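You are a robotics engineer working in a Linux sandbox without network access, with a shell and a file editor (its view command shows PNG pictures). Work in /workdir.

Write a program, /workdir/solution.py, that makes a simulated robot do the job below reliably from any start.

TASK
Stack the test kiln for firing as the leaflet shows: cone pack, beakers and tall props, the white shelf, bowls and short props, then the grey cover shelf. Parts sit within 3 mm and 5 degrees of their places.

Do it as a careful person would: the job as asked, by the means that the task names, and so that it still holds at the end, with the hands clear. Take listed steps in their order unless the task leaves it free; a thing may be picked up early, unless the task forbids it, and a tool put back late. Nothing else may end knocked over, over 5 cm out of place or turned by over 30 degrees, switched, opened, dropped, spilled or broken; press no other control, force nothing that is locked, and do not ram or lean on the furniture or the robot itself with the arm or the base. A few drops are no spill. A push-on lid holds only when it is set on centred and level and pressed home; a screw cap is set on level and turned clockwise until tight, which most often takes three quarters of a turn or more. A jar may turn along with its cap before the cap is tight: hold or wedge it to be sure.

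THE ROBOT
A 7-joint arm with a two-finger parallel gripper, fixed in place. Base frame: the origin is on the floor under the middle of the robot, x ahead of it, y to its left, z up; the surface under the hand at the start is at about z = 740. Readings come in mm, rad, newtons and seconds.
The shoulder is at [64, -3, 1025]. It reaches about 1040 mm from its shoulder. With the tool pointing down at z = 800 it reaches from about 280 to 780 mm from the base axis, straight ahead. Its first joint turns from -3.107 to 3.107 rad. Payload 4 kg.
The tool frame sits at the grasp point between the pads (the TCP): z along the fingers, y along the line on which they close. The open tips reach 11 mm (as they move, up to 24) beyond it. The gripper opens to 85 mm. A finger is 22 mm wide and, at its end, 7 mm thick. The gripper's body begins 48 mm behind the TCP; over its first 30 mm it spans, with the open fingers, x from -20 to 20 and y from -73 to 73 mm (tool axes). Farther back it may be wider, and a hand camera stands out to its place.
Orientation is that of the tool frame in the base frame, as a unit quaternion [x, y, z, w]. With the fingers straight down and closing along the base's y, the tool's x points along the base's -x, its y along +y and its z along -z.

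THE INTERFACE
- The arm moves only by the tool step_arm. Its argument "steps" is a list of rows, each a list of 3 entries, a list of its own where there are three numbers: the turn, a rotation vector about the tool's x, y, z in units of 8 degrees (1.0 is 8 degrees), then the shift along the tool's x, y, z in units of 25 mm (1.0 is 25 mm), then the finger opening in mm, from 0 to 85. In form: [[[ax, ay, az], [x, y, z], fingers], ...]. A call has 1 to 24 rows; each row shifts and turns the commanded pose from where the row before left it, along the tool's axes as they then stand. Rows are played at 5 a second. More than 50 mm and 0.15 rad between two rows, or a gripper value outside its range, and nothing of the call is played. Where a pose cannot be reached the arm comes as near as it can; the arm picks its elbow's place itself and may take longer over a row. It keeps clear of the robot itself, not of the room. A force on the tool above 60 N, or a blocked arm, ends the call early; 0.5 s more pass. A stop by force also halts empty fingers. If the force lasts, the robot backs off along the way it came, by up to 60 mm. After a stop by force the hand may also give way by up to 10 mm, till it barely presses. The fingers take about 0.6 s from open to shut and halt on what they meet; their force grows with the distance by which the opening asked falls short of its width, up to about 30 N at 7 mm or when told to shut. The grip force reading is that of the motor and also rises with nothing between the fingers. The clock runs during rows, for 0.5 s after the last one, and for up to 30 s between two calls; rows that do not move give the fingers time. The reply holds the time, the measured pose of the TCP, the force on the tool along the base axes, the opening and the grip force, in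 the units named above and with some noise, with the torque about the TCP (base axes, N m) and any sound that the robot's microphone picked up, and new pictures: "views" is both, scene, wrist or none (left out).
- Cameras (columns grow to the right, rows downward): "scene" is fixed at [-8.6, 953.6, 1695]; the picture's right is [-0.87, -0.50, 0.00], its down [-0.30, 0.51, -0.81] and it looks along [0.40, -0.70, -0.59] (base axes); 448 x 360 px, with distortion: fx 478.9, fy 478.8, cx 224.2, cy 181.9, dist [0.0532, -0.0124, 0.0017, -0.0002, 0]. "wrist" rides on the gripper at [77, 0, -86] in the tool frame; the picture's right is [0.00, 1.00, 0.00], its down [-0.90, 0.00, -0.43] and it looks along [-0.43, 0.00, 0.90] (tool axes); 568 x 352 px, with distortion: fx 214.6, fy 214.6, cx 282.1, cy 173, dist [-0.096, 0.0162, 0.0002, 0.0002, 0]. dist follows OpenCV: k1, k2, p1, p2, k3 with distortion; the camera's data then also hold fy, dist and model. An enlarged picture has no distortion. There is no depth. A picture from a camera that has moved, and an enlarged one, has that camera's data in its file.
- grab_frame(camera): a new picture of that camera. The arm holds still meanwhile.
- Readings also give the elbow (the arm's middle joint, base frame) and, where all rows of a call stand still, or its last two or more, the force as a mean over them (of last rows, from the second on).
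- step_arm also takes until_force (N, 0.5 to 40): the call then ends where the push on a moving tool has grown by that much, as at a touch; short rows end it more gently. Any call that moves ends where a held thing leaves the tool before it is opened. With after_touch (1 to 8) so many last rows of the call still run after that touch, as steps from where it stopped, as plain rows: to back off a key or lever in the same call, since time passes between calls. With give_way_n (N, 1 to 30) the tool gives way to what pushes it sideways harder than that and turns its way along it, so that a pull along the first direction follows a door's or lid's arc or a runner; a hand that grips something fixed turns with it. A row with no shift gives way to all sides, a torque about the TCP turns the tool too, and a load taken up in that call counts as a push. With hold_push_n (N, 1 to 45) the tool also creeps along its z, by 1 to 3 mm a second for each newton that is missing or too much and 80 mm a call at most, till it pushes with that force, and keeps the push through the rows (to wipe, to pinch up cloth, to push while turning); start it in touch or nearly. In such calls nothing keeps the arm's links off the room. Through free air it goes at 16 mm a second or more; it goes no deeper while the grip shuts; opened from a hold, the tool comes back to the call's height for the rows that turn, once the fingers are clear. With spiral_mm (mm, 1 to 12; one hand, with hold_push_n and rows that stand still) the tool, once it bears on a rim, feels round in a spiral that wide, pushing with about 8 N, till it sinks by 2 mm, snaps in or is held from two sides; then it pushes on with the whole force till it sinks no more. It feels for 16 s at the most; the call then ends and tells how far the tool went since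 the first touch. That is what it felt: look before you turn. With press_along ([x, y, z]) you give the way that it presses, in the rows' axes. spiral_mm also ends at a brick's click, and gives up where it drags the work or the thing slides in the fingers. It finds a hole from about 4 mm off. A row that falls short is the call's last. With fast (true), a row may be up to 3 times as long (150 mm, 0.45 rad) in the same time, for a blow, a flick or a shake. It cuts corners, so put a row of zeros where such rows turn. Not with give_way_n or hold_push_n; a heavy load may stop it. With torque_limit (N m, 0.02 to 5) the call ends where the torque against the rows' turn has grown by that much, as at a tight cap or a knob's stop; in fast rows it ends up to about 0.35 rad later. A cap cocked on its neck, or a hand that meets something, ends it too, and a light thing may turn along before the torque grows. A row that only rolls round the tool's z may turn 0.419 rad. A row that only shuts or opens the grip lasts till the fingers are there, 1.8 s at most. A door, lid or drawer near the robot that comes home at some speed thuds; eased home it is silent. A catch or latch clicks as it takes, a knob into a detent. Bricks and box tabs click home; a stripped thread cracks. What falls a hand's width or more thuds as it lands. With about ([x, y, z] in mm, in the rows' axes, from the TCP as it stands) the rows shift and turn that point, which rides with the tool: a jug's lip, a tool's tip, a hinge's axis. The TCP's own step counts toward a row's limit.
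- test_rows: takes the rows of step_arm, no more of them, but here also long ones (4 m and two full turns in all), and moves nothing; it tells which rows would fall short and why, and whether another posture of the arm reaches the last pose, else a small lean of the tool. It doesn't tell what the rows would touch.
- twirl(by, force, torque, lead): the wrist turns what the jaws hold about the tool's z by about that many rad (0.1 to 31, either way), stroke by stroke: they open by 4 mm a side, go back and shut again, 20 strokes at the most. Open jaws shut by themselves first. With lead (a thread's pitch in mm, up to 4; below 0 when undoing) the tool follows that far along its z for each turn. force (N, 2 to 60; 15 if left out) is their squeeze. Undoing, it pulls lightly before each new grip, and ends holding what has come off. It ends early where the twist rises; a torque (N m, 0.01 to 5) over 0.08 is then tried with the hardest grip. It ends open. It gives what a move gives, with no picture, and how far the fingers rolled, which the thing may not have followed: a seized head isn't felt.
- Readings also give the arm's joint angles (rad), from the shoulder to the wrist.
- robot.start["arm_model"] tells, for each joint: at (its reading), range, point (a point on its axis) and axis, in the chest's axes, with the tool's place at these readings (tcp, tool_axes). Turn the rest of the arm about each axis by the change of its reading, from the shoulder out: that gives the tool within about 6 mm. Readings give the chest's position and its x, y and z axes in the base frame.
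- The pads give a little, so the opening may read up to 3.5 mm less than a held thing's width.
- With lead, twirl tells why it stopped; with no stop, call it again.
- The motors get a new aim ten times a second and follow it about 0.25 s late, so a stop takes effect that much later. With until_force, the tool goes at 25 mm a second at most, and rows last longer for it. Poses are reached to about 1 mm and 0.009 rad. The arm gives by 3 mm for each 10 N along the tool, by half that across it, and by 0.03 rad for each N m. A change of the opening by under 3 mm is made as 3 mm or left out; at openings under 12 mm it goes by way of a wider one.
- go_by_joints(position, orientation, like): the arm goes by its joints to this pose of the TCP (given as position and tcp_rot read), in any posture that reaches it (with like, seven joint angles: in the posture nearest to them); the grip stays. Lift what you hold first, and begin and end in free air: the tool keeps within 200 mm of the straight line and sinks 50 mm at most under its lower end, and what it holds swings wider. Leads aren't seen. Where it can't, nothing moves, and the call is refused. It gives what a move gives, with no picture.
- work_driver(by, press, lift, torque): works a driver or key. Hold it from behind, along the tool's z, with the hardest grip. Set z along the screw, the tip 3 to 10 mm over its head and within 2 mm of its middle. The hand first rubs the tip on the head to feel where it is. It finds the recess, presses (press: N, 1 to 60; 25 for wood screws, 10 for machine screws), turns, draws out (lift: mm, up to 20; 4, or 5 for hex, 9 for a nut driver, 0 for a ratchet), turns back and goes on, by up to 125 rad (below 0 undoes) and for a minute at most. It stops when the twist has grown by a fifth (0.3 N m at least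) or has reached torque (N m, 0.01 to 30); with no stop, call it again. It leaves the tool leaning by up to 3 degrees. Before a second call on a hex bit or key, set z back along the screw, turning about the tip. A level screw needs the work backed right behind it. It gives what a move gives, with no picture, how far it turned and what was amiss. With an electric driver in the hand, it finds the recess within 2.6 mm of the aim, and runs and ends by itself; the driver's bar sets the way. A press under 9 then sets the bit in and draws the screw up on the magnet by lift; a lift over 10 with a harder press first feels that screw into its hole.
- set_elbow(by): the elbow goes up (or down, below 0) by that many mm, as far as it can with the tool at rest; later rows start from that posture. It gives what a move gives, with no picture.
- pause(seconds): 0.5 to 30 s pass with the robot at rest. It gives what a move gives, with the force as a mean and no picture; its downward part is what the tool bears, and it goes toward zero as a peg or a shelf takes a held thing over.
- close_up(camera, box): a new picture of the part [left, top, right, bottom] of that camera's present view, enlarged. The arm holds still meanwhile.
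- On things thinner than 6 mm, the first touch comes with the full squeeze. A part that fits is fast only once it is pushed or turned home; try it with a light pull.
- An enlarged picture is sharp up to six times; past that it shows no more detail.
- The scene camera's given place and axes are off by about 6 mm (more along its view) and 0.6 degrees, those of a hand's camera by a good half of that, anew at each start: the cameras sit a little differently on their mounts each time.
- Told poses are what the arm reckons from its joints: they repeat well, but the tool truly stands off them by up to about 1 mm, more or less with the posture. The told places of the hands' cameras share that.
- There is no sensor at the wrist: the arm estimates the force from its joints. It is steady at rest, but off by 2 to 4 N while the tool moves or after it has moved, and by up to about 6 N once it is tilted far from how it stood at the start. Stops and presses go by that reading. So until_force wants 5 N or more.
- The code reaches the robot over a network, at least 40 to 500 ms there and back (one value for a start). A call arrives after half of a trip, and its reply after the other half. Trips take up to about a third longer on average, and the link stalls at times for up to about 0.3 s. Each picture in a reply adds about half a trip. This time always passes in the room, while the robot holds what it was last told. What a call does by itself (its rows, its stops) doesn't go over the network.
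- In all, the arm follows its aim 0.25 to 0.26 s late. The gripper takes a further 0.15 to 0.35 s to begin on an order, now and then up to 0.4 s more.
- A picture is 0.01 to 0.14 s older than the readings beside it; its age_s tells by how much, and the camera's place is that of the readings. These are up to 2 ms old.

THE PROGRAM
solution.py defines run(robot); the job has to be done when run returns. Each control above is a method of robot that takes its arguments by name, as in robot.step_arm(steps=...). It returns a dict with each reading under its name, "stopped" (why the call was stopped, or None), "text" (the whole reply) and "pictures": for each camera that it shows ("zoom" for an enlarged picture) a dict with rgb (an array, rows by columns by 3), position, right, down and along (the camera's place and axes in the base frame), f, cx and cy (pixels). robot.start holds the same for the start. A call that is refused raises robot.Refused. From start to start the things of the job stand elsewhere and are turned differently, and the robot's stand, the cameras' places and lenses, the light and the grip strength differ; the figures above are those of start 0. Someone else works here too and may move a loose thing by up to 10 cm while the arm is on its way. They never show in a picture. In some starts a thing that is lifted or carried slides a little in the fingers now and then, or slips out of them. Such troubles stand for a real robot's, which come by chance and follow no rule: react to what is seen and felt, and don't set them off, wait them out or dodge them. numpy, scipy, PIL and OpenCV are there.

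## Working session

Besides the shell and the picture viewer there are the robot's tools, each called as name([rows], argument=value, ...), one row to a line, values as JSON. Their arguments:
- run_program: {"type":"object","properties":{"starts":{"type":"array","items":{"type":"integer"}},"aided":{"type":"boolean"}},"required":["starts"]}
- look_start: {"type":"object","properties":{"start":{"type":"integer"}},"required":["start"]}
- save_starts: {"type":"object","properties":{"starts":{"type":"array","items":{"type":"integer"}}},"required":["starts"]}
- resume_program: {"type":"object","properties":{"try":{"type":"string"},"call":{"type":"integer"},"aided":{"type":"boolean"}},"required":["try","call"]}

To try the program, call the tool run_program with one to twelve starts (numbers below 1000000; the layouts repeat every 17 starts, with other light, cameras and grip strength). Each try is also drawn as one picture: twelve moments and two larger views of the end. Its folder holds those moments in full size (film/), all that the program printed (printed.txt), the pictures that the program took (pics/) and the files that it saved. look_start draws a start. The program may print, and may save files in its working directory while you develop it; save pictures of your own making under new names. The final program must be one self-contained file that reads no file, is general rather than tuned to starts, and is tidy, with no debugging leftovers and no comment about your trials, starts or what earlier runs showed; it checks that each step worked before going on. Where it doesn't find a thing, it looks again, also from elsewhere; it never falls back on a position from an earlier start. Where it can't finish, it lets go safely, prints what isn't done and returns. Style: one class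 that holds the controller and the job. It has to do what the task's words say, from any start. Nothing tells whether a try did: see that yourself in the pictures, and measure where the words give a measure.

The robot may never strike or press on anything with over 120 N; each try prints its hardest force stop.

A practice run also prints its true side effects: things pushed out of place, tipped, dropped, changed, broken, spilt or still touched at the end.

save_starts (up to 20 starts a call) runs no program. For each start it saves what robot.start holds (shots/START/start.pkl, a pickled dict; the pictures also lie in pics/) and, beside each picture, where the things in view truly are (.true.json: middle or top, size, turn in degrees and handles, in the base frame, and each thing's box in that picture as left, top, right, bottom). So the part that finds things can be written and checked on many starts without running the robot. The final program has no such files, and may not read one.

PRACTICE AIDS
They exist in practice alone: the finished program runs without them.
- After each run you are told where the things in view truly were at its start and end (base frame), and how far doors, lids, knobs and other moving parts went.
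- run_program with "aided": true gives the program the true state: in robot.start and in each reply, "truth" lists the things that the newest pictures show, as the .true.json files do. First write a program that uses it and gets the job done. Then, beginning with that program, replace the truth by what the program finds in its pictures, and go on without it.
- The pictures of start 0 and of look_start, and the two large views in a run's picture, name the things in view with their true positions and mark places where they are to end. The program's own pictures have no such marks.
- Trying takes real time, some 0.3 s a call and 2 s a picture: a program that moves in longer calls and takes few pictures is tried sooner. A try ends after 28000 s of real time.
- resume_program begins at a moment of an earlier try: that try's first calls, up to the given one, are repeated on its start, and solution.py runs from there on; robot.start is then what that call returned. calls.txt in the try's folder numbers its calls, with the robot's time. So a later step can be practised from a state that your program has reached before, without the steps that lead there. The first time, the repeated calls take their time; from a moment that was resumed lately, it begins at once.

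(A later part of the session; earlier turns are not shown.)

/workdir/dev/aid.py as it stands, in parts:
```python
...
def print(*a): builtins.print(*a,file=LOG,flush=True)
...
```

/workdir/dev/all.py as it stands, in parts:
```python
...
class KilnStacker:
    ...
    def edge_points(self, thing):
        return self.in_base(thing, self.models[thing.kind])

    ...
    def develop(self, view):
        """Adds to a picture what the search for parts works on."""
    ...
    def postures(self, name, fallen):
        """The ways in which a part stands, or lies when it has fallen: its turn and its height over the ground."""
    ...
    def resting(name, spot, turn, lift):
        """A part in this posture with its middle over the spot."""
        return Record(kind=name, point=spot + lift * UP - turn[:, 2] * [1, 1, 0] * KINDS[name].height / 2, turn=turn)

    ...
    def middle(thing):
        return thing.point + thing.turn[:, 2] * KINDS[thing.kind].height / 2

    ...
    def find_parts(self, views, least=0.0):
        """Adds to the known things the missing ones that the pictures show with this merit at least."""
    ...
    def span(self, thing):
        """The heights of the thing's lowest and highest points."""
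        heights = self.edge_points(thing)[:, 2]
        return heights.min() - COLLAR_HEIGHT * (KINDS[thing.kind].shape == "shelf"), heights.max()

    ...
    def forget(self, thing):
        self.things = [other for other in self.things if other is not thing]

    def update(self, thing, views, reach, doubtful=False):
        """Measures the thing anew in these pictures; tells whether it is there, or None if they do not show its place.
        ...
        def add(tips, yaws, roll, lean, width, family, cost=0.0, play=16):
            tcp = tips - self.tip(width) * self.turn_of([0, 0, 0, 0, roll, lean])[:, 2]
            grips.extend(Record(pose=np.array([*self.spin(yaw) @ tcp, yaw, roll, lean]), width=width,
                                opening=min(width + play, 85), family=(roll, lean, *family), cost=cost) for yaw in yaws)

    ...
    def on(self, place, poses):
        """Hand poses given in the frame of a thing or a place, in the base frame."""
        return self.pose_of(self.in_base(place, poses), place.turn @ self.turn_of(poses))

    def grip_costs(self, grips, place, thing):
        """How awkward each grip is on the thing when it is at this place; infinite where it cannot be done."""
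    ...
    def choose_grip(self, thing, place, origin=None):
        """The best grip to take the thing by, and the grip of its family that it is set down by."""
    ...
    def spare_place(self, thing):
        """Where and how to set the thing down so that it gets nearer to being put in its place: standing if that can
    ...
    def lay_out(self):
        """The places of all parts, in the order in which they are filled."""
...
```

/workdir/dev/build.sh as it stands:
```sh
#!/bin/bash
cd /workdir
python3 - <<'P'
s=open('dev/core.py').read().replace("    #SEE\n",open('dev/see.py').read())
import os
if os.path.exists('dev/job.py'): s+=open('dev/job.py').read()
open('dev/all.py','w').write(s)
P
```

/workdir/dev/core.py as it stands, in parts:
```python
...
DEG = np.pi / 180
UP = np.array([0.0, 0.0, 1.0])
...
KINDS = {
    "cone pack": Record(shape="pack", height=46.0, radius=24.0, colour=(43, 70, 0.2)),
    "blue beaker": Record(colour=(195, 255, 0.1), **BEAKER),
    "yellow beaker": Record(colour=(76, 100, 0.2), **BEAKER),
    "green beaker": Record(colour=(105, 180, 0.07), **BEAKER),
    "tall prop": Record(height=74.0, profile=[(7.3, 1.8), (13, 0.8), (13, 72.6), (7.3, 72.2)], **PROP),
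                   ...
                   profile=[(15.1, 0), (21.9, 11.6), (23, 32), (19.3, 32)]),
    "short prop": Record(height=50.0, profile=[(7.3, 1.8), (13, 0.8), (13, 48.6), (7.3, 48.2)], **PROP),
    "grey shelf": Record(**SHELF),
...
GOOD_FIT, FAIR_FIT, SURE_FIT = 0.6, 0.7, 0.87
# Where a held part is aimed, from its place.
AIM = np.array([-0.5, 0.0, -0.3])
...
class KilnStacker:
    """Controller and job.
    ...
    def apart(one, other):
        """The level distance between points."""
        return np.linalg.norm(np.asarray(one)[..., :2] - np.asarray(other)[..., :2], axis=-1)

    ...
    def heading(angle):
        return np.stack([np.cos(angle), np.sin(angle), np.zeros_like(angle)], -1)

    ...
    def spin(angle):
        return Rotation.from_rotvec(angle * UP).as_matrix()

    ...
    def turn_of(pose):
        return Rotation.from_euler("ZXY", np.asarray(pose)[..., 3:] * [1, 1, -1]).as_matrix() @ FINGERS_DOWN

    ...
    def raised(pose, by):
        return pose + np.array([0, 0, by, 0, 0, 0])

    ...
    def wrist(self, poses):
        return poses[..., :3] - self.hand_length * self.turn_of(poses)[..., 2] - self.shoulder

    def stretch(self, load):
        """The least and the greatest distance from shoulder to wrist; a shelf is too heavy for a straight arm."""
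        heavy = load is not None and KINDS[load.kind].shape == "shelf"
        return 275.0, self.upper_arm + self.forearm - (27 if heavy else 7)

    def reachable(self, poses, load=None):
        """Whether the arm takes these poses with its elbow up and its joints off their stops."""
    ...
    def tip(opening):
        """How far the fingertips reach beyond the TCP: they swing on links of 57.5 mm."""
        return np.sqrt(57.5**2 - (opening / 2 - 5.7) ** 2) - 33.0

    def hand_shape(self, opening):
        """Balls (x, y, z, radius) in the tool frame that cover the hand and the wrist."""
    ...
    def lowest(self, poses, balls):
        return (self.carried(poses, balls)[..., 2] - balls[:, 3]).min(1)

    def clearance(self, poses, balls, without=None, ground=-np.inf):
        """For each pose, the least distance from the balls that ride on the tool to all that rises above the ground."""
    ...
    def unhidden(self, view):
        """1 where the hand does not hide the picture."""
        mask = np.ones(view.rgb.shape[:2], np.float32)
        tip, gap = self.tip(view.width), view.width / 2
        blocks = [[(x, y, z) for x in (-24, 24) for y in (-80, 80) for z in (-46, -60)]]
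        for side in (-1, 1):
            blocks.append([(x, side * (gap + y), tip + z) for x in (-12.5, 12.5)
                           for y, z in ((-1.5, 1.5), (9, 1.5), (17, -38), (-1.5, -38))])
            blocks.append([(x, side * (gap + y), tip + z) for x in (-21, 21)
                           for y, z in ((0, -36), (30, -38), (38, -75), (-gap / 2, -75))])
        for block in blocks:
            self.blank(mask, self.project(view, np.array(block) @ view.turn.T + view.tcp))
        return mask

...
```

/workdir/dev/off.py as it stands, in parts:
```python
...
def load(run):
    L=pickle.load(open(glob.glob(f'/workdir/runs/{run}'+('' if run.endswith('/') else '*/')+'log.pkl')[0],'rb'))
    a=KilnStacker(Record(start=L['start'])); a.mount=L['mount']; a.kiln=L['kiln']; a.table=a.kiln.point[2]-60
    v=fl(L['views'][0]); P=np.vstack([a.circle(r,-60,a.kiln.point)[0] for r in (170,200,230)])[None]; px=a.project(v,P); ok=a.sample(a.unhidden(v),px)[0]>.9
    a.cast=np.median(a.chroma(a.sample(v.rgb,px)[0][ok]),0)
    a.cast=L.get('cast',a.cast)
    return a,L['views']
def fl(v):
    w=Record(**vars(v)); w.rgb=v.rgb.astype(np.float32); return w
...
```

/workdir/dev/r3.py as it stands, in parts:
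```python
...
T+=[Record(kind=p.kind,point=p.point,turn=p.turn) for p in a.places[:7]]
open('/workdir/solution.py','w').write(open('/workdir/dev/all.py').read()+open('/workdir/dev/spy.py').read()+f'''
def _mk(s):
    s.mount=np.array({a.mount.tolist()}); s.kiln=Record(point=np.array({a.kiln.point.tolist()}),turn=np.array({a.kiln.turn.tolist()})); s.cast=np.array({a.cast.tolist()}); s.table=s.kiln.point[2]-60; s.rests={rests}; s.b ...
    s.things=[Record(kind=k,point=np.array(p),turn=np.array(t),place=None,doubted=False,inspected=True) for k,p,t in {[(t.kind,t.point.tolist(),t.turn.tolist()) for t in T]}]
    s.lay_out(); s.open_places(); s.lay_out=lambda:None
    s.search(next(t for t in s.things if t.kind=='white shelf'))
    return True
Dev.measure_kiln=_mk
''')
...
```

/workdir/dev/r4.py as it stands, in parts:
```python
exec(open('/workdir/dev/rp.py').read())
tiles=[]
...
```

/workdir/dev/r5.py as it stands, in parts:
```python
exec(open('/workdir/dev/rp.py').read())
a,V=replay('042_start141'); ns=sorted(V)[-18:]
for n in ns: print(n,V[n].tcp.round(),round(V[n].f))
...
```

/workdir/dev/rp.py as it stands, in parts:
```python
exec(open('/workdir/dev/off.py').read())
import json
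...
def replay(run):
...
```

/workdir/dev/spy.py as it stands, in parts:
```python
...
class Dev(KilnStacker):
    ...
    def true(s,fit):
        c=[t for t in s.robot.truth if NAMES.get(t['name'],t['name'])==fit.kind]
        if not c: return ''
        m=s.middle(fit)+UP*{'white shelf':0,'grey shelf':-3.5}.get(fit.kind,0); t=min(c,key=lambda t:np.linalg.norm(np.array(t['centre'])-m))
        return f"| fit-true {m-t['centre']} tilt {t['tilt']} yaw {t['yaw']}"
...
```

```bash
cd /workdir && cat > dev/r6.py <<'EOF'
exec(open('/workdir/dev/rp.py').read())
a,V=replay('042_start141'); ns=sorted(V)
print(a.kiln.point, a.shoulder)
for n in ns: print(n,V[n].tcp.round(),V[n].eye.round(),round(V[n].f))
import json
for f in sorted(glob.glob('/workdir/shots/141/pics/*.true.json'))[:1]:
    d=json.load(open(f))
    for t in (d if isinstance(d,list) else d.get('things',d)): print(t.get('name'),t.get('centre'),t.get('yaw'))
EOF
python3 dev/r6.py
```

```text
[ 639.76 -280.58  799.66] [  60.     0.  1024.8]
4 [ 532.   -2. 1194.] [ 579.   -0. 1300.] 184
6 [ 597. -256.  940.] [ 633. -273. 1049.] 362
8 [ 670. -146.  967.] [ 718. -168. 1070.] 382
10 [ 560. -382.  968.] [ 608. -404. 1071.] 384
12 [ 641. -264.  944.] [ 609. -319. 1040.] 361
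14 [ 640. -276.  924.] [ 710. -309. 1010.] 336
16 [ 636. -283.  944.] [ 658. -223. 1040.] 361
18 [ 574. -246.  885.] [ 582. -248. 1000.] 313
20 [ 468. -572. 1027.] [ 522. -571. 1130.] 184
22 [ 474. -284. 1029.] [ 528. -282. 1131.] 184
24 [ 476.   -4. 1028.] [ 529.   -4. 1130.] 184
26 [ 696.  -53. 1026.] [ 750.  -53. 1128.] 184
28 [ 695. -283. 1028.] [ 749. -282. 1130.] 184
30 [ 606. -466. 1026.] [ 660. -465. 1128.] 184
32 [ 382. -397.  862.] [ 412. -443.  964.] 645
34 [ 263. -470.  860.] [ 292. -516.  962.] 631
37 [ 831. -342.  825.] [ 862. -353.  936.] 926
38 [ 831. -342.  825.] [ 862. -353.  936.] 184
46 [ 470. -573. 1028.] [ 524. -572. 1130.] 184
48 [ 475. -283. 1027.] [ 529. -282. 1129.] 184
50 [ 476.   -4. 1028.] [ 530.   -3. 1130.] 184
52 [ 695.  -54. 1027.] [ 749.  -53. 1130.] 184
54 [ 694. -284. 1027.] [ 748. -283. 1129.] 184
56 [ 607. -466. 1027.] [ 661. -465. 1130.] 184
58 [ 789. -218.  851.] [ 839. -237.  954.] 679
60 [ 735. -347.  851.] [ 786. -366.  953.] 670
63 [ 351. -479.  817.] [ 376. -551.  903.] 578
64 [ 351. -479.  817.] [ 376. -551.  903.] 184
71 [ 640. -280.  857.] [ 639. -203.  943.] 184
72 [ 640. -280.  857.] [ 639. -203.  943.] 400
77 [ 639. -280.  890.] [ 638. -203.  976.] 598
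80 [416. -32. 822.] [492. -30. 909.] 552
81 [416. -32. 822.] [492. -30. 909.] 184
86 [ 574. -283.  883.] [ 641. -321.  969.] 184
87 [ 574. -283.  883.] [ 641. -321.  969.] 450
91 [ 574. -282.  898.] [ 641. -320.  985.] 579
94 [539. -59. 827.] [600. -93. 919.] 592
95 [539. -59. 827.] [600. -93. 919.] 184
100 [ 671. -227.  882.] [ 740. -226.  975.] 184
101 [ 671. -227.  882.] [ 740. -226.  975.] 463
105 [ 671. -226.  899.] [ 740. -225.  992.] 608
108 [620.  17. 826.] [689.  18. 919.] 582
109 [620.  17. 826.] [689.  18. 919.] 184
114 [ 670. -337.  882.] [ 731. -370.  975.] 184
115 [ 670. -337.  882.] [ 731. -370.  975.] 454
119 [ 670. -336.  899.] [ 731. -370.  991.] 598
122 [ 548. -138.  843.] [ 602. -182.  936.] 688
123 [ 548. -138.  843.] [ 602. -182.  936.] 184
128 [ 714. -282.  899.] [ 782. -293.  992.] 184
129 [ 714. -282.  899.] [ 782. -293.  992.] 536
133 [ 714. -281.  918.] [ 783. -292. 1010.] 717
136 [677. 108. 844.] [752. 122. 930.] 665
137 [677. 108. 844.] [752. 122. 930.] 184
142 [ 600. -216.  899.] [ 673. -241.  986.] 184
143 [ 600. -216.  900.] [ 673. -241.  986.] 511
147 [ 601. -215.  917.] [ 674. -241. 1002.] 684
150 [536. 100. 842.] [612. 114. 929.] 659
151 [536. 100. 842.] [612. 114. 929.] 184
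157 [ 600. -348.  900.] [ 667. -385.  986.] 184
158 [ 600. -348.  900.] [ 667. -386.  986.] 514
162 [ 600. -347.  917.] [ 668. -384. 1002.] 684
164 [679. -75. 994.] [ 743.  -66. 1089.] 383
166 [ 481. -162.  983.] [ 441. -186. 1089.] 381
169 [ 500. -444.  992.] [ 534. -498. 1088.] 377
172 [778. -16. 812.] [847. -15. 904.] 238
173 [778. -16. 812.] [847. -15. 904.] 184
178 [ 657. -282.  924.] [ 726. -282. 1017.] 184
179 [ 657. -282.  924.] [ 726. -282. 1017.] 222
183 [ 656. -281.  929.] [ 727. -281. 1021.] 255
186 [ 474. -207.  802.] [ 526. -198.  905.] 642
187 [ 474. -207.  802.] [ 526. -198.  905.] 184
192 [ 670. -222.  946.] [ 719. -240. 1049.] 184
193 [ 670. -222.  946.] [ 719. -240. 1049.] 531
197 [ 670. -221.  958.] [ 718. -238. 1061.] 661
200 [ 519. -462.  799.] [ 580. -511.  886.] 606
201 [ 519. -462.  799.] [ 580. -511.  885.] 184
206 [ 570. -282.  946.] [ 637. -320. 1032.] 184
207 [ 570. -282.  946.] [ 637. -320. 1032.] 504
211 [ 571. -281.  955.] [ 638. -319. 1042.] 618
214 [ 346. -338.  800.] [ 392. -390.  893.] 611
215 [ 346. -337.  800.] [ 392. -390.  893.] 184
220 [ 671. -340.  947.] [ 732. -374. 1040.] 184
221 [ 671. -340.  948.] [ 732. -374. 1040.] 510
225 [ 673. -341.  956.] [ 734. -375. 1048.] 628
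tall kiln prop [550.0, -136.0, 777.0] 180.0
tall kiln prop [679.0, 110.0, 777.0] 173.0
tall kiln prop [537.0, 102.0, 777.0] -40.0
short kiln prop [574.0, -522.0, 765.0] 104.0
short kiln prop [836.0, -341.0, 765.0] -22.0
short kiln prop [532.0, -679.0, 765.0] -142.0
white kiln shelf [765.0, -15.0, 774.0] -90.0
grey cover shelf [765.0, -545.0, 771.0] -90.0
blue beaker [418.0, -28.0, 769.0] 106.0
small pink bowl [520.0, -460.0, 756.0] -4.0
green beaker [623.0, 19.0, 769.0] -126.0
small pink bowl [477.0, -204.0, 756.0] 34.0
yellow beaker [541.0, -57.0, 769.0] -85.0
small pink bowl [349.0, -337.0, 756.0] 101.0
cone pack [353.0, -477.0, 763.0] 109.0
shelf rest [765.0, -15.0, 755.0] -90.0
```

```bash
cd /workdir && cat > dev/r7.py <<'EOF'
exec(open('/workdir/dev/rp.py').read())
a,V=replay('042_start141'); ns=sorted(V)
D=lambda ns:[a.develop(fl(V[n])) for n in ns]
a.find_parts(D([20,22,24,26,28,30]))
p=min((t for t in a.things if t.kind=='short prop'),key=lambda t:-t.point[0]); a.forget(p); a.begun=True
a.find_parts(D([46,48,50,52,54,56]))
p=a.things[-1]; print(p.kind,p.point,a.middle(p),p.turn[:,2])
print(a.update(p,D([58,60]),9,doubtful=True),a.middle(p),p.turn[:,2])
pickle.dump((a.things,a.rests,a.kiln,a.mount,a.cast),open('/workdir/dev/s141.pkl','wb'))
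for t in a.things: print(t.kind,t.point)
grips=a.grips['short prop',True]
poses=a.on(p,np.array([g.pose for g in grips]))
c1=(abs(poses[:,4])<.45)&(abs(poses[:,5])<1.2); c2=a.reachable(poses,p); c3=a.reachable(a.raised(poses,60),p)
print(len(grips),c1.sum(),(c1&c2).sum(),(c1&c2&c3).sum())
for i in np.where(c1&c2&c3)[0]:
    g=grips[i]; low=a.lowest(poses[i:i+1],a.hand_shape(g.width))[0]-a.span(p)[0]
    gap=a.clearance(poses[i:i+1],a.hand_shape(g.opening),p,a.span(p)[0])[0]
    if gap>-6: print(poses[i,:3],np.degrees(poses[i,3:]),g.width,f'low {low:.1f} gap {gap:.1f}')
print(np.isfinite(a.grip_costs(grips,p,p)).sum(), a.spare_place(p))
ims=[cv2.resize(V[n].rgb[...,::-1],(500,400)) for n in (37,58,60)]
cv2.imwrite('/workdir/v/r7.png',np.hstack(ims))
EOF
python3 dev/r7.py; sed -n 36,48p runs/042_start141/calls.txt
```

```text
short prop [ 819.6  -323.2   752.68] [ 812.07 -299.36  752.68] [-0.3   0.95  0.  ]
True [ 812.76 -300.18  752.11] [-0.29  0.96 -0.01]
white shelf [764.35 -15.37 769.66]
grey shelf [ 765.17 -545.08  769.66]
blue beaker [417.36 -28.61 739.66]
yellow beaker [540.61 -58.1  739.66]
green beaker [622.61  18.89 739.66]
short prop [ 532.24 -679.83  739.66]
short prop [ 573.92 -522.8   739.66]
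tall prop [677.73 109.81 739.66]
tall prop [536.35 101.53 739.66]
tall prop [ 549.68 -136.55  739.66]
bowl [ 349.37 -337.66  739.66]
bowl [ 477.68 -204.92  739.66]
bowl [ 520.64 -460.21  739.66]
cone pack [ 352.55 -478.16  739.66]
short prop [ 820.08 -324.08  752.24]
3744 566 162 160
0 None
36 81.3 s step_arm
37 81.5 s close_up
38 81.8 s close_up
39 85.0 s step_arm
40 86.7 s step_arm
41 88.5 s step_arm
42 90.2 s step_arm
43 91.8 s step_arm
44 93.9 s step_arm
45 97.2 s step_arm
46 97.4 s close_up
47 100.2 s step_arm
48 100.4 s close_up
```

View /workdir/v/r7.png

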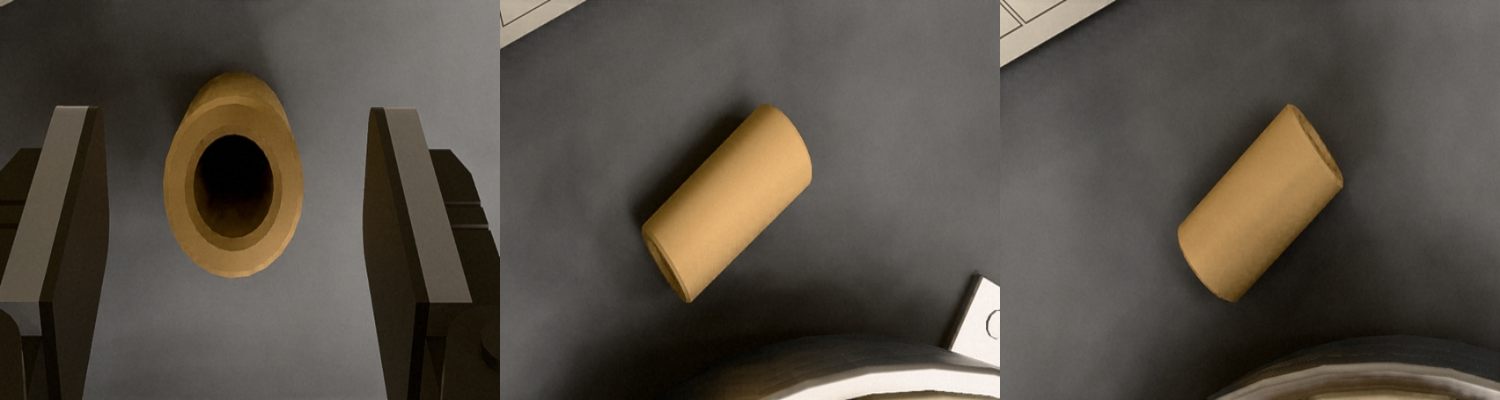

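```bash
cd /workdir && cat > dev/r8.py <<'EOF'
exec(open('/workdir/dev/off.py').read())
start=pickle.load(open('/workdir/shots/141/start.pkl','rb')); a=KilnStacker(Record(start=start)); a.note=lambda *x:None
a.things,a.rests,a.kiln,a.mount,a.cast=pickle.load(open('/workdir/dev/s141.pkl','rb')); a.table=a.kiln.point[2]-60; a.lay_out(); a.begun=True
p=a.things[-1]
grips=a.grips['short prop',True]
poses=a.on(p,np.array([g.pose for g in grips]))
c1=(abs(poses[:,4])<.45)&(abs(poses[:,5])<1.2); c2=a.reachable(poses,p); c3=a.reachable(a.raised(poses,60),p)
rows=[]
for i in np.where(c1)[0]:
    g=grips[i]; low=a.lowest(poses[i:i+1],a.hand_shape(g.width))[0]-a.span(p)[0]
    gap=a.clearance(poses[i:i+1],a.hand_shape(g.opening),p,a.span(p)[0])[0]
    rows.append((gap,f'{poses[i,:3]} {np.degrees(poses[i,3:])} w{g.width} low {low:.1f} gap {gap:.1f} reach {c2[i]} {c3[i]} span {np.linalg.norm(a.wrist(poses[i])):.0f}',c2[i]))
print(a.stretch(None),a.hand_length)
for r in sorted(rows,key=lambda r:-r[0])[:25]: print(r[1])
print()
for r in sorted([r for r in rows if r[2]],key=lambda r:-r[0])[:12]: print(r[1])
EOF
python3 dev/r8.py
```

```text
(275.0, np.float64(728.33350720319)) 309.5002100160838
[ 816.12 -299.07  765.83] [-162.97    0.3    14.49] w50.0 low 3.4 gap 20.0 reach False False span 875
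[ 815.55 -299.25  765.97] [-162.97    0.3    11.99] w50.0 low 3.8 gap 19.2 reach False False span 864
[ 814.97 -299.43  766.08] [-162.97    0.3     9.49] w50.0 low 4.2 gap 17.1 reach False False span 853
[ 816.69 -298.9   765.66] [-162.97    0.3    16.99] w50.0 low 3.0 gap 15.8 reach False False span 886
[ 814.38 -299.6   766.17] [-162.97    0.3     6.99] w50.0 low 4.6 gap 15.0 reach False False span 842
[ 813.79 -299.78  766.23] [-162.97    0.3     4.49] w50.0 low 5.1 gap 12.9 reach False False span 831
[ 817.25 -298.73  765.47] [-162.97    0.3    19.49] w50.0 low 2.7 gap 10.9 reach False False span 897
[ 813.2  -299.96  766.27] [-162.97    0.3     1.99] w50.0 low 5.6 gap 10.8 reach False False span 820
[ 813.2  -299.96  766.27] [17.03 -0.3  -1.99] w50.0 low 5.6 gap 10.8 reach False False span 820
[ 813.79 -299.78  766.23] [17.03 -0.3  -4.49] w50.0 low 5.1 gap 9.5 reach False False span 831
[ 817.12 -297.89  770.84] [-73.05 -14.49 -14.69] w26.0 low 1.5 gap 9.2 reach False False span 922
[ 817.12 -297.89  770.84] [106.95  14.49  14.69] w26.0 low 1.5 gap 9.2 reach False False span 922
[ 812.61 -300.15  766.28] [-162.97    0.3    -0.51] w50.0 low 5.8 gap 8.7 reach False False span 809
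[ 812.61 -300.15  766.28] [17.03 -0.3   0.51] w50.0 low 5.8 gap 8.7 reach False False span 809
[ 817.64 -300.33  770.04] [-73.05 -14.49 -22.19] w26.0 low 0.3 gap 7.9 reach False False span 945
[ 817.64 -300.33  770.04] [106.95  14.49  22.19] w26.0 low 0.3 gap 7.9 reach False False span 945
[ 817.12 -287.05  769.66] [-73.11 -24.49  15.33] w26.0 low -1.6 gap 7.4 reach False False span 869
[ 817.12 -287.05  769.66] [106.89  24.49 -15.33] w26.0 low -1.6 gap 7.4 reach False False span 869
[ 816.19 -307.59  766.28] [107.     4.49  44.7 ] w26.0 low 0.9 gap 7.2 reach False False span 981
[ 816.49 -295.39  771.33] [-73.05 -14.49  -7.19] w26.0 low 2.8 gap 7.0 reach False False span 898
[ 816.49 -295.39  771.33] [106.95  14.49   7.19] w26.0 low 2.8 gap 7.0 reach False False span 898
[ 812.02 -300.33  766.26] [-162.97    0.3    -3.01] w50.0 low 5.4 gap 6.6 reach False False span 798
[ 812.02 -300.33  766.26] [17.03 -0.3   3.01] w50.0 low 5.4 gap 6.6 reach False False span 798
[ 813.5  -311.77  761.82] [107.11 -15.51  59.69] w26.0 low -3.5 gap 6.4 reach False False span 988
[ 818.08 -289.44  770.14] [-73.11 -24.49   7.83] w26.0 low -0.4 gap 6.1 reach False False span 893

[ 807.99 -301.57  765.38] [-162.97    0.3   -20.51] w50.0 low 2.5 gap -6.7 reach True False span 725
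[ 807.99 -301.57  765.38] [17.03 -0.3  20.51] w50.0 low 2.5 gap -6.7 reach True False span 725
[ 807.44 -301.74  765.15] [-162.97    0.3   -23.01] w50.0 low 2.2 gap -8.5 reach True True span 715
[ 807.44 -301.74  765.15] [17.03 -0.3  23.01] w50.0 low 2.2 gap -8.5 reach True True span 715
[ 806.9 -301.9  764.9] [-162.97    0.3   -25.51] w50.0 low 1.9 gap -10.1 reach True True span 706
[ 806.9 -301.9  764.9] [17.03 -0.3  25.51] w50.0 low 1.9 gap -10.1 reach True True span 706
[ 806.38 -302.06  764.62] [17.03 -0.3  28.01] w50.0 low 1.6 gap -11.8 reach True True span 697
[ 806.38 -302.06  764.62] [-162.97    0.3   -28.01] w50.0 low 1.6 gap -12.5 reach True True span 697
[ 805.86 -302.22  764.32] [17.03 -0.3  30.51] w50.0 low 1.3 gap -13.3 reach True True span 689
[ 805.36 -302.38  763.99] [17.03 -0.3  33.01] w50.0 low 1.1 gap -14.8 reach True True span 681
[ 804.87 -302.53  763.64] [17.03 -0.3  35.51] w50.0 low 0.8 gap -16.2 reach True True span 673
[ 804.4  -302.68  763.27] [17.03 -0.3  38.01] w50.0 low 0.6 gap -17.5 reach True True span 666
```

```bash
cd /workdir && cat > dev/r9.py <<'EOF'
exec(open('/workdir/dev/off.py').read())
start=pickle.load(open('/workdir/shots/141/start.pkl','rb')); a=KilnStacker(Record(start=start)); a.note=lambda *x:None
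a.things,a.rests,a.kiln,a.mount,a.cast=pickle.load(open('/workdir/dev/s141.pkl','rb')); a.table=a.kiln.point[2]-60; a.lay_out(); a.begun=True
p=a.things[-1]
def ends(name,ahead,depth,play=16):
    kind=KINDS[name]; out=[]; w=kind.height
    for side in (-1,1):
        tips=np.array([ahead,depth*side,w/2]); roll=side*np.pi/2
        tcp=tips-a.tip(w)*a.turn_of([0,0,0,0,roll,0])[:,2]
        out+=[Record(pose=np.array([*a.spin(y)@tcp,y,roll,0]),width=w,opening=min(w+play,85),family=(roll,0,ahead,depth),cost=4) for y in np.arange(0,360,2.5)*DEG]
    return out
for ahead,depth,play in [(0,7,16),(0,0,16),(7,0,16),(-7,0,16),(10,0,16),(10,-2,10),(10,2,10),(12,3,10),(8,-3,10)]:
    G=ends('short prop',ahead,depth,play); poses=a.on(p,np.array([g.pose for g in G]))
    ok=(abs(poses[:,4])<.45)&(abs(poses[:,5])<1.2)&a.reachable(poses,p)&a.reachable(a.raised(poses,60),p)
    gaps=a.clearance(poses[ok],a.hand_shape(G[0].opening),p,a.span(p)[0]); i=gaps.argmax()
    print(ahead,depth,play,f'{gaps[i]:.1f}',np.degrees(poses[ok][i,3:]),poses[ok][i,:3])
    if (ahead,depth)==(10,0):
        B=a.hand_shape(G[0].opening); g=np.array([a.clearance(poses[ok][i:i+1],B[k:k+1],p,a.span(p)[0])[0] for k in range(len(B))]); print(B[g.argsort()[:4]],np.sort(g)[:4])
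EOF
python3 dev/r9.py
```

```text
0 7 16 -8.5 [-162.97    0.3   -23.01] [ 807.44 -301.74  765.15]
0 0 16 -9.0 [-162.97    0.3   -20.51] [ 805.64 -302.25  771.94]
7 0 16 -4.8 [17.03 -0.3  23.01] [ 810.97 -300.6   774.33]
-7 0 16 -4.8 [-162.97    0.3   -23.01] [ 810.97 -300.6   774.33]
10 0 16 -1.8 [17.03 -0.3  23.01] [ 813.61 -299.79  775.5 ]
[[-12.   -58.   -33.39   8.  ]
 [-12.   -50.   -29.39   8.  ]
 [-12.   -41.   -27.39   8.  ]
 [  0.   -58.   -33.39   8.  ]] [-1.83  0.4   2.69 10.1 ]
10 -2 10 -1.6 [17.03 -0.3  23.01] [ 812.86 -300.01  777.34]
10 2 10 -0.4 [17.03 -0.3  23.01] [ 814.36 -299.57  773.66]
12 3 10 1.8 [17.03 -0.3  23.01] [ 816.5  -298.92  773.52]
8 -3 10 -3.6 [17.03 -0.3  23.01] [ 810.73 -300.66  777.48]
```

```bash
cd /workdir && cat > dev/r10.py <<'EOF'
exec(open('/workdir/dev/off.py').read())
start=pickle.load(open('/workdir/shots/141/start.pkl','rb')); a=KilnStacker(Record(start=start)); a.note=lambda *x:None
a.things,a.rests,a.kiln,a.mount,a.cast=pickle.load(open('/workdir/dev/s141.pkl','rb')); a.table=a.kiln.point[2]-60; a.lay_out(); a.begun=True
a.things=[t for t in a.things if 'shelf' in t.kind]
def ends(name,ahead,depth,play=16):
    kind=KINDS[name]; out=[]; w=kind.height
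    for side in (-1,1):
        tips=np.array([ahead,depth*side,w/2]); roll=side*np.pi/2
        tcp=tips-a.tip(w)*a.turn_of([0,0,0,0,roll,0])[:,2]
        out+=[Record(pose=np.array([*a.spin(y)@tcp,y,roll,0]),width=w,opening=min(w+play,85),family=(roll,0,ahead,depth),cost=4) for y in np.arange(0,360,2.5)*DEG]
    return out
for name in ('short prop','tall prop','bowl'):
  extra=ends(name,12,3,10)+ends(name,-12,3,10)
  print(name)
  for r in (150,165,180,195,210):
    row=[]
    for b in (-70,-45,-20,0,20,45,70,90,135,180):
        spot=a.kiln.point+r*a.heading(np.float64(b*DEG))-60*UP; n0=n1=n=0
        for way in a.postures(name,True)[:12:2]:
            p=a.resting(name,spot,*way)
            if (a.apart(a.edge_points(p),a.kiln.point)<131).any(): continue
            n+=1
            f0=np.isfinite(a.grip_costs(a.grips[name,True],p,p)).any(); f1=f0 or np.isfinite(a.grip_costs(extra,p,p)).any()
            n0+=f0; n1+=f1
        row.append(f'{n0}>{n1}/{n}')
    print(r,' '.join(row))
EOF
time python3 dev/r10.py
```

```text
short prop
150 0>1/1 0>0/2 0>0/1 0>1/1 0>0/1 0>2/2 1>1/1 1>1/1 2>2/2 1>1/1
165 1>1/6 0>2/6 0>1/6 2>2/6 3>4/6 6>6/6 5>5/6 6>6/6 6>6/6 6>6/6
180 3>3/6 2>2/6 3>4/6 3>4/6 5>5/6 6>6/6 2>4/6 6>6/6 6>6/6 6>6/6
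195 0>1/6 3>3/6 4>5/6 5>6/6 6>6/6 6>6/6 0>1/6 6>6/6 6>6/6 6>6/6
210 0>0/6 1>1/6 5>6/6 3>4/6 6>6/6 3>4/6 0>0/6 6>6/6 6>6/6 6>6/6
tall prop
150 0>1/1 0>0/2 0>0/1 0>1/1 0>0/1 0>2/2 1>1/1 1>1/1 2>2/2 1>1/1
165 1>1/3 0>1/4 1>1/3 1>1/3 1>2/3 4>4/4 2>2/3 3>3/3 3>4/4 3>3/3
180 3>3/6 1>1/6 2>3/6 3>4/6 5>5/6 6>6/6 2>4/6 6>6/6 6>6/6 6>6/6
195 1>2/6 2>3/6 4>4/6 5>5/6 6>6/6 4>6/6 0>1/6 6>6/6 6>6/6 6>6/6
210 0>0/6 1>1/6 5>5/6 3>3/6 6>6/6 2>2/6 0>0/6 6>6/6 6>6/6 6>6/6
bowl
150 0>0/1 0>0/0 0>0/1 1>1/1 1>1/1 0>0/0 1>1/1 1>1/1 0>0/0 1>1/1
165 3>5/6 1>3/6 1>3/6 2>2/6 3>5/6 6>6/6 5>6/6 6>6/6 6>6/6 6>6/6
180 3>3/6 4>5/6 4>4/6 4>5/6 6>6/6 6>6/6 2>4/6 6>6/6 6>6/6 6>6/6
195 1>2/6 2>3/6 5>5/6 5>6/6 6>6/6 6>6/6 0>1/6 6>6/6 6>6/6 6>6/6
210 0>0/6 1>2/6 6>6/6 5>5/6 6>6/6 4>6/6 0>0/6 6>6/6 6>6/6 6>6/6
real	0m33.751s
user	0m31.296s
sys	0m0.120s
```

```bash
cd /workdir && cp -r dev dev_bak_042 2>/dev/null; python3 - <<'EOF'
s=open('dev/job.py').read()
old='''            for side in (-1, 1):
                tips = np.array([0, 7 * side, kind.height / 2])
                add(tips, all_round, side * np.pi / 2, 0, kind.height, [], cost=4)
'''
new='''            for ahead, depth, cost, play in END_GRIPS:
                for side in (-1, 1):
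                    tips = np.array([ahead, depth * side, kind.height / 2])
                    add(tips, all_round, side * np.pi / 2, 0, kind.height, [ahead], cost, play)
'''
assert old in s
open('dev/job.py','w').write(s.replace(old,new))
s=open('dev/core.py').read()
old='# Where a held part is aimed'
new='''# Grips on the two ends of a lying part: how far beside and beyond its axis the fingertips are, the grip's cost and how
# much wider the fingers open. Those beside the axis serve close to a wall.
END_GRIPS = [(0, 7, 4, 16), (12, 3, 12, 10), (-12, 3, 12, 10)]
# Where a held part is aimed'''
open('dev/core.py','w').write(s.replace(old,new))
EOF
dev/build.sh; grep -v '#DEV$' dev/all.py > solution.py; awk 'length>120' solution.py; python3 - <<'EOF'
exec(open('/workdir/dev/off.py').read())
start=pickle.load(open('/workdir/shots/141/start.pkl','rb')); a=KilnStacker(Record(start=start)); a.note=lambda *x:None
a.things,a.rests,a.kiln,a.mount,a.cast=pickle.load(open('/workdir/dev/s141.pkl','rb')); a.table=a.kiln.point[2]-60; a.lay_out(); a.begun=True
p=a.things[-1]; t=time.time(); s=a.spare_place(p); print(s,time.time()-t)
if s: pl=a.choose_grip(p,s); print(pl.cost,a.on(p,pl.taking.pose),a.on(s,pl.setting.pose))
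EOF
```

```text
namespace(kind='short prop', point=array([603.78, 228.57, 752.68]), turn=array([[ 0., -1.,  0.],
       [ 0.,  0.,  1.],
       [-1.,  0.,  0.]])) 2.4117774963378906
16.795183055296114 [ 816.5  -298.92  773.52    0.3    -0.01    0.4 ] [615.78 253.57 770.85  -0.    -0.     0.  ]
```

run_program(starts=[141])

```text
start 141: the program ran to its end; ended at 513 s after 288 calls; force stops 0; side effects: none; picture: runs/044_start141/film.png
truly, at the start (base frame, mm): tall kiln prop middle [550.0, -136.0, 777.0], turned 180.0 degrees; tall kiln prop middle [679.0, 110.0, 777.0], turned 173.0 degrees; tall kiln prop middle [537.0, 102.0, 777.0], turned -40.0 degrees; short kiln prop middle [574.0, -522.0, 765.0], turned 104.0 degrees; short kiln prop middle [836.0, -341.0, 765.0], turned -22.0 degrees; short kiln prop middle [532.0, -679.0, 765.0], turned -142.0 degrees; white kiln shelf middle [765.0, -15.0, 774.0], turned -90.0 degrees; grey cover shelf middle [765.0, -545.0, 771.0], turned -90.0 degrees; blue beaker middle [418.0, -28.0, 769.0], turned 106.0 degrees; small pink bowl middle [520.0, -460.0, 756.0], turned -4.0 degrees; green beaker middle [623.0, 19.0, 769.0], turned -126.0 degrees; small pink bowl middle [477.0, -204.0, 756.0], turned 34.0 degrees; yellow beaker middle [541.0, -57.0, 769.0], turned -85.0 degrees; small pink bowl middle [349.0, -337.0, 756.0], turned 101.0 degrees; cone pack middle [353.0, -477.0, 763.0], turned 109.0 degrees; shelf rest middle [765.0, -15.0, 755.0], turned -90.0 degrees
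truly, at the end (base frame, mm): tall kiln prop middle [602.0, -214.0, 837.0], turned 143.0 degrees; tall kiln prop middle [602.0, -346.0, 837.0], turned -79.0 degrees; short kiln prop middle [602.0, -345.0, 908.0], turned -42.0 degrees; short kiln prop middle [602.0, -214.0, 908.0], turned -101.0 degrees; white kiln shelf middle [640.0, -280.0, 878.0], turned -90.0 degrees; grey cover shelf middle [640.0, -280.0, 934.0], turned -90.0 degrees; blue beaker middle [576.0, -280.0, 829.0], turned 76.0 degrees; small pink bowl middle [572.0, -280.0, 899.0], turned 6.0 degrees; green beaker middle [672.0, -335.0, 829.0], turned -151.0 degrees; small pink bowl middle [674.0, -221.0, 899.0], turned 4.0 degrees; yellow beaker middle [672.0, -224.0, 829.0], turned -55.0 degrees; small pink bowl middle [674.0, -340.0, 899.0], turned 120.0 degrees; cone pack middle [640.0, -280.0, 823.0], turned -89.0 degrees
The kiln is stacked.
```

```bash
cd /workdir && cp solution.py clean_044.py && cat dev/spy.py && cat > dev/r11.py <<'EOF'
exec(open('/workdir/dev/rp.py').read())
a,V=replay('042_start141')
open('/workdir/solution.py','w').write(open('/workdir/dev/all.py').read()+open('/workdir/dev/spy.py').read()+f'''
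def _mk(s):
    s.mount=np.array({a.mount.tolist()}); s.kiln=Record(point=np.array({a.kiln.point.tolist()}),turn=np.array({a.kiln.turn.tolist()})); s.cast=np.array({a.cast.tolist()}); s.table=s.kiln.point[2]-60
    s.rests=[(764.35,-15.37,769.66,60.),(765.17,-545.08,769.66,60.)]; s.begun=True
    return True
Dev.measure_kiln=_mk
''')
EOF
python3 dev/r11.py
```

```text
import pickle, time, builtins, traceback
LOG=open('log.txt','w')
def log(*a): builtins.print(*a,file=LOG,flush=True)
NAMES={'tall kiln prop':'tall prop','short kiln prop':'short prop','white kiln shelf':'white shelf','grey cover shelf':'grey shelf','small pink bowl':'bowl'}
np.set_printoptions(precision=1,suppress=True,linewidth=200)
class Spy:
    def __init__(s,robot):
        if 'wrist' not in (robot.start.get('pictures') or {}): robot.start={**robot.start,**robot.grab_frame(camera='wrist')}
        s.r=robot; s.start=robot.start; s.Refused=robot.Refused; s.truth=[]; s.n=0; s.trace=[]
    def __getattr__(s,name):
        def f(**kw):
            r=getattr(s.r,name)(**kw); s.n+=1; s.trace.append((s.n,name,r.get('time_s'),r.get('position'),r.get('tcp_rot'),r.get('joint angles'),r.get('elbow'),r.get('stopped'),kw))
            if r.get('truth') is not None and r.get('pictures'): s.truth=r['truth']
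            extra=[l for l in r['text'].split('\n') if not l.startswith(('time_s','position','tcp_rot','wrist_','width','gripper_f','joint','elbow','chest','pictures','mean force','stops so far','stopped in'))]
            if name=='go_by_joints' and s.n>2 or name=='step_arm' and r['joint angles'][5]<-.5: log('   POSTURE',s.n,name,r['joint angles'])
            if name not in('close_up','set_elbow') and (r.get('stopped') or extra): log('   CALL',s.n,name,r.get('time_s'),(r.get('stopped') or '')[:90],extra,r.get('position'),r.get('joint angles'),r.get('width'),r.get('wrist_force'))
            return r
        return f
class Dev(KilnStacker):
    views=[]
    def look(s,points=None):
        v=KilnStacker.look(s,points); import sys
        d=Record(**{k:x for k,x in vars(v).items() if k not in('tone','clear','hue','saturation','colours')}); d.rgb=d.rgb.astype(np.uint8); d.truth=s.robot.truth; d.n=s.robot.n
        f=sys._getframe(1); f=f.f_back if f.f_code.co_name=='view_from' else f; f=f.f_back if f.f_code.co_name=='<listcomp>' else f
        d.tag=f.f_code.co_name; d.things=[Record(kind=t.kind,point=t.point,turn=t.turn,placed=t.place is not None) for t in s.things]; d.held=s.held and Record(kind=s.held.thing.kind,point=s.held.point,turn=s.held.turn,width=s.held.width); d.rests=list(s.rests)
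        s.views.append(d); return v
    def true(s,fit):
        c=[t for t in s.robot.truth if NAMES.get(t['name'],t['name'])==fit.kind]
        if not c: return ''
        m=s.middle(fit)+UP*{'white shelf':0,'grey shelf':-3.5}.get(fit.kind,0); t=min(c,key=lambda t:np.linalg.norm(np.array(t['centre'])-m))
        return f"| fit-true {m-t['centre']} tilt {t['tilt']} yaw {t['yaw']}"
    def note(s,what,a,b=None):
        tilt=lambda t:np.degrees(np.arccos(np.clip(t.turn[2,2],-1,1))); yaw=lambda t:np.degrees(np.arctan2(t.turn[1,0],t.turn[0,0]) if abs(t.turn[2,2])>.8 else np.arctan2(t.turn[1,2],t.turn[0,2]))
        n=s.robot.n; r=s.reading
        if what=='carry': log(f'{n} t={r["time_s"]} CARRY {a.kind} {a.point} tilt {tilt(a):.0f} yaw {yaw(a):.0f} -> {b.point} tilt {tilt(b):.0f}')
        elif what=='admit': log(f'  {n} admit {b} {a.kind} {a.point} tilt {tilt(a):.0f} yaw {yaw(a):.0f} like {a.likeness:.2f}/{a.seen:.1f}')
        elif what=='sweep':
            d=np.degrees(b[:,5]-a[:,5])
            if d.max()>6: log(f'  {n} sweep {s.held and s.held.thing.kind} lean cut {d.max():.0f} at {np.flatnonzero(d>1)[[0,-1]]} from {a[0,:3]} {np.degrees(a[0,3:])} to {a[-1,:3]} {np.degrees(a[-1,3:])}')
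        elif what=='neighbour':
            if b[1]>.3 and b[0]<.65: log(f'  {n} neighbour {a.kind} {a.point} like {b[0]:.2f}/{b[1]:.2f}',s.true(a))
        elif what=='covered':
            if b[1]>.02 and b[0]<.75: log(f'  {n} covered {a.kind} {a.point} share {b[0]:.2f}/{b[1]:.2f}',s.true(a))
        elif what=='shut': log(f'  {n} shut w={r["width"]} hand {np.degrees(s.pose()[3:])} F={r["wrist_force"]}')
        elif what=='down': log(f'  {n} down off {a.point-b.point} F={r["wrist_force"]} hand {np.degrees(s.pose()[3:])} J3={r["joint angles"][2]}')
        else: log(f'  {n} {what} {s.views[-1].tag} {a.kind} like {a.likeness:.2f}/{getattr(a,"seen",0):.1f} moved {a.point-b.point} turned {np.degrees(Rotation.from_matrix(a.turn@b.turn.T).as_rotvec())}',s.true(a))
def run(robot):
    a=Dev(Spy(robot)); t=time.time()
    try: a.run()
    except Exception: log(traceback.format_exc()); raise
    finally:
        pickle.dump(dict(trace=a.robot.trace,views=a.views,mount=a.mount,kiln=a.kiln,cast=a.cast,start={k:v for k,v in robot.start.items()}),open('log.pkl','wb')); log('real',round(time.time()-t),'cpu',round(time.process_time()),'kiln',a.kiln and a.kiln.point)
```

resume_program(try="042_start141", call=60)

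```text
start 141: the program ran to its end; ended at 741 s after 355 calls; force stops 0; side effects: none; picture: runs/045_start141/film.png
truly, at the start (base frame, mm): tall kiln prop middle [550.0, -136.0, 777.0], turned 180.0 degrees; tall kiln prop middle [679.0, 110.0, 777.0], turned 173.0 degrees; tall kiln prop middle [537.0, 102.0, 777.0], turned -40.0 degrees; short kiln prop middle [574.0, -522.0, 765.0], turned 104.0 degrees; short kiln prop middle [836.0, -341.0, 765.0], turned -22.0 degrees; short kiln prop middle [532.0, -679.0, 765.0], turned -142.0 degrees; white kiln shelf middle [765.0, -15.0, 774.0], turned -90.0 degrees; grey cover shelf middle [765.0, -545.0, 771.0], turned -90.0 degrees; blue beaker middle [418.0, -28.0, 769.0], turned 106.0 degrees; small pink bowl middle [520.0, -460.0, 756.0], turned -4.0 degrees; green beaker middle [623.0, 19.0, 769.0], turned -126.0 degrees; small pink bowl middle [477.0, -204.0, 756.0], turned 34.0 degrees; yellow beaker middle [541.0, -57.0, 769.0], turned -85.0 degrees; small pink bowl middle [349.0, -337.0, 756.0], turned 101.0 degrees; cone pack middle [353.0, -477.0, 763.0], turned 109.0 degrees; shelf rest middle [765.0, -15.0, 755.0], turned -90.0 degrees
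truly, at the end (base frame, mm): tall kiln prop middle [602.0, -214.0, 837.0], turned 143.0 degrees; tall kiln prop middle [602.0, -346.0, 837.0], turned -75.0 degrees; short kiln prop middle [602.0, -346.0, 908.0], turned 146.0 degrees; short kiln prop middle [603.0, -215.0, 908.0], turned -101.0 degrees; white kiln shelf middle [641.0, -280.0, 878.0], turned -90.0 degrees; grey cover shelf middle [641.0, -281.0, 934.0], turned -90.0 degrees; blue beaker middle [575.0, -280.0, 829.0], turned 76.0 degrees; small pink bowl middle [572.0, -280.0, 899.0], turned 6.0 degrees; green beaker middle [672.0, -335.0, 829.0], turned -151.0 degrees; small pink bowl middle [675.0, -221.0, 899.0], turned 5.0 degrees; yellow beaker middle [672.0, -224.0, 829.0], turned -55.0 degrees; small pink bowl middle [674.0, -340.0, 899.0], turned 120.0 degrees; cone pack middle [639.0, -280.0, 823.0], turned -90.0 degrees
The kiln is stacked.
```

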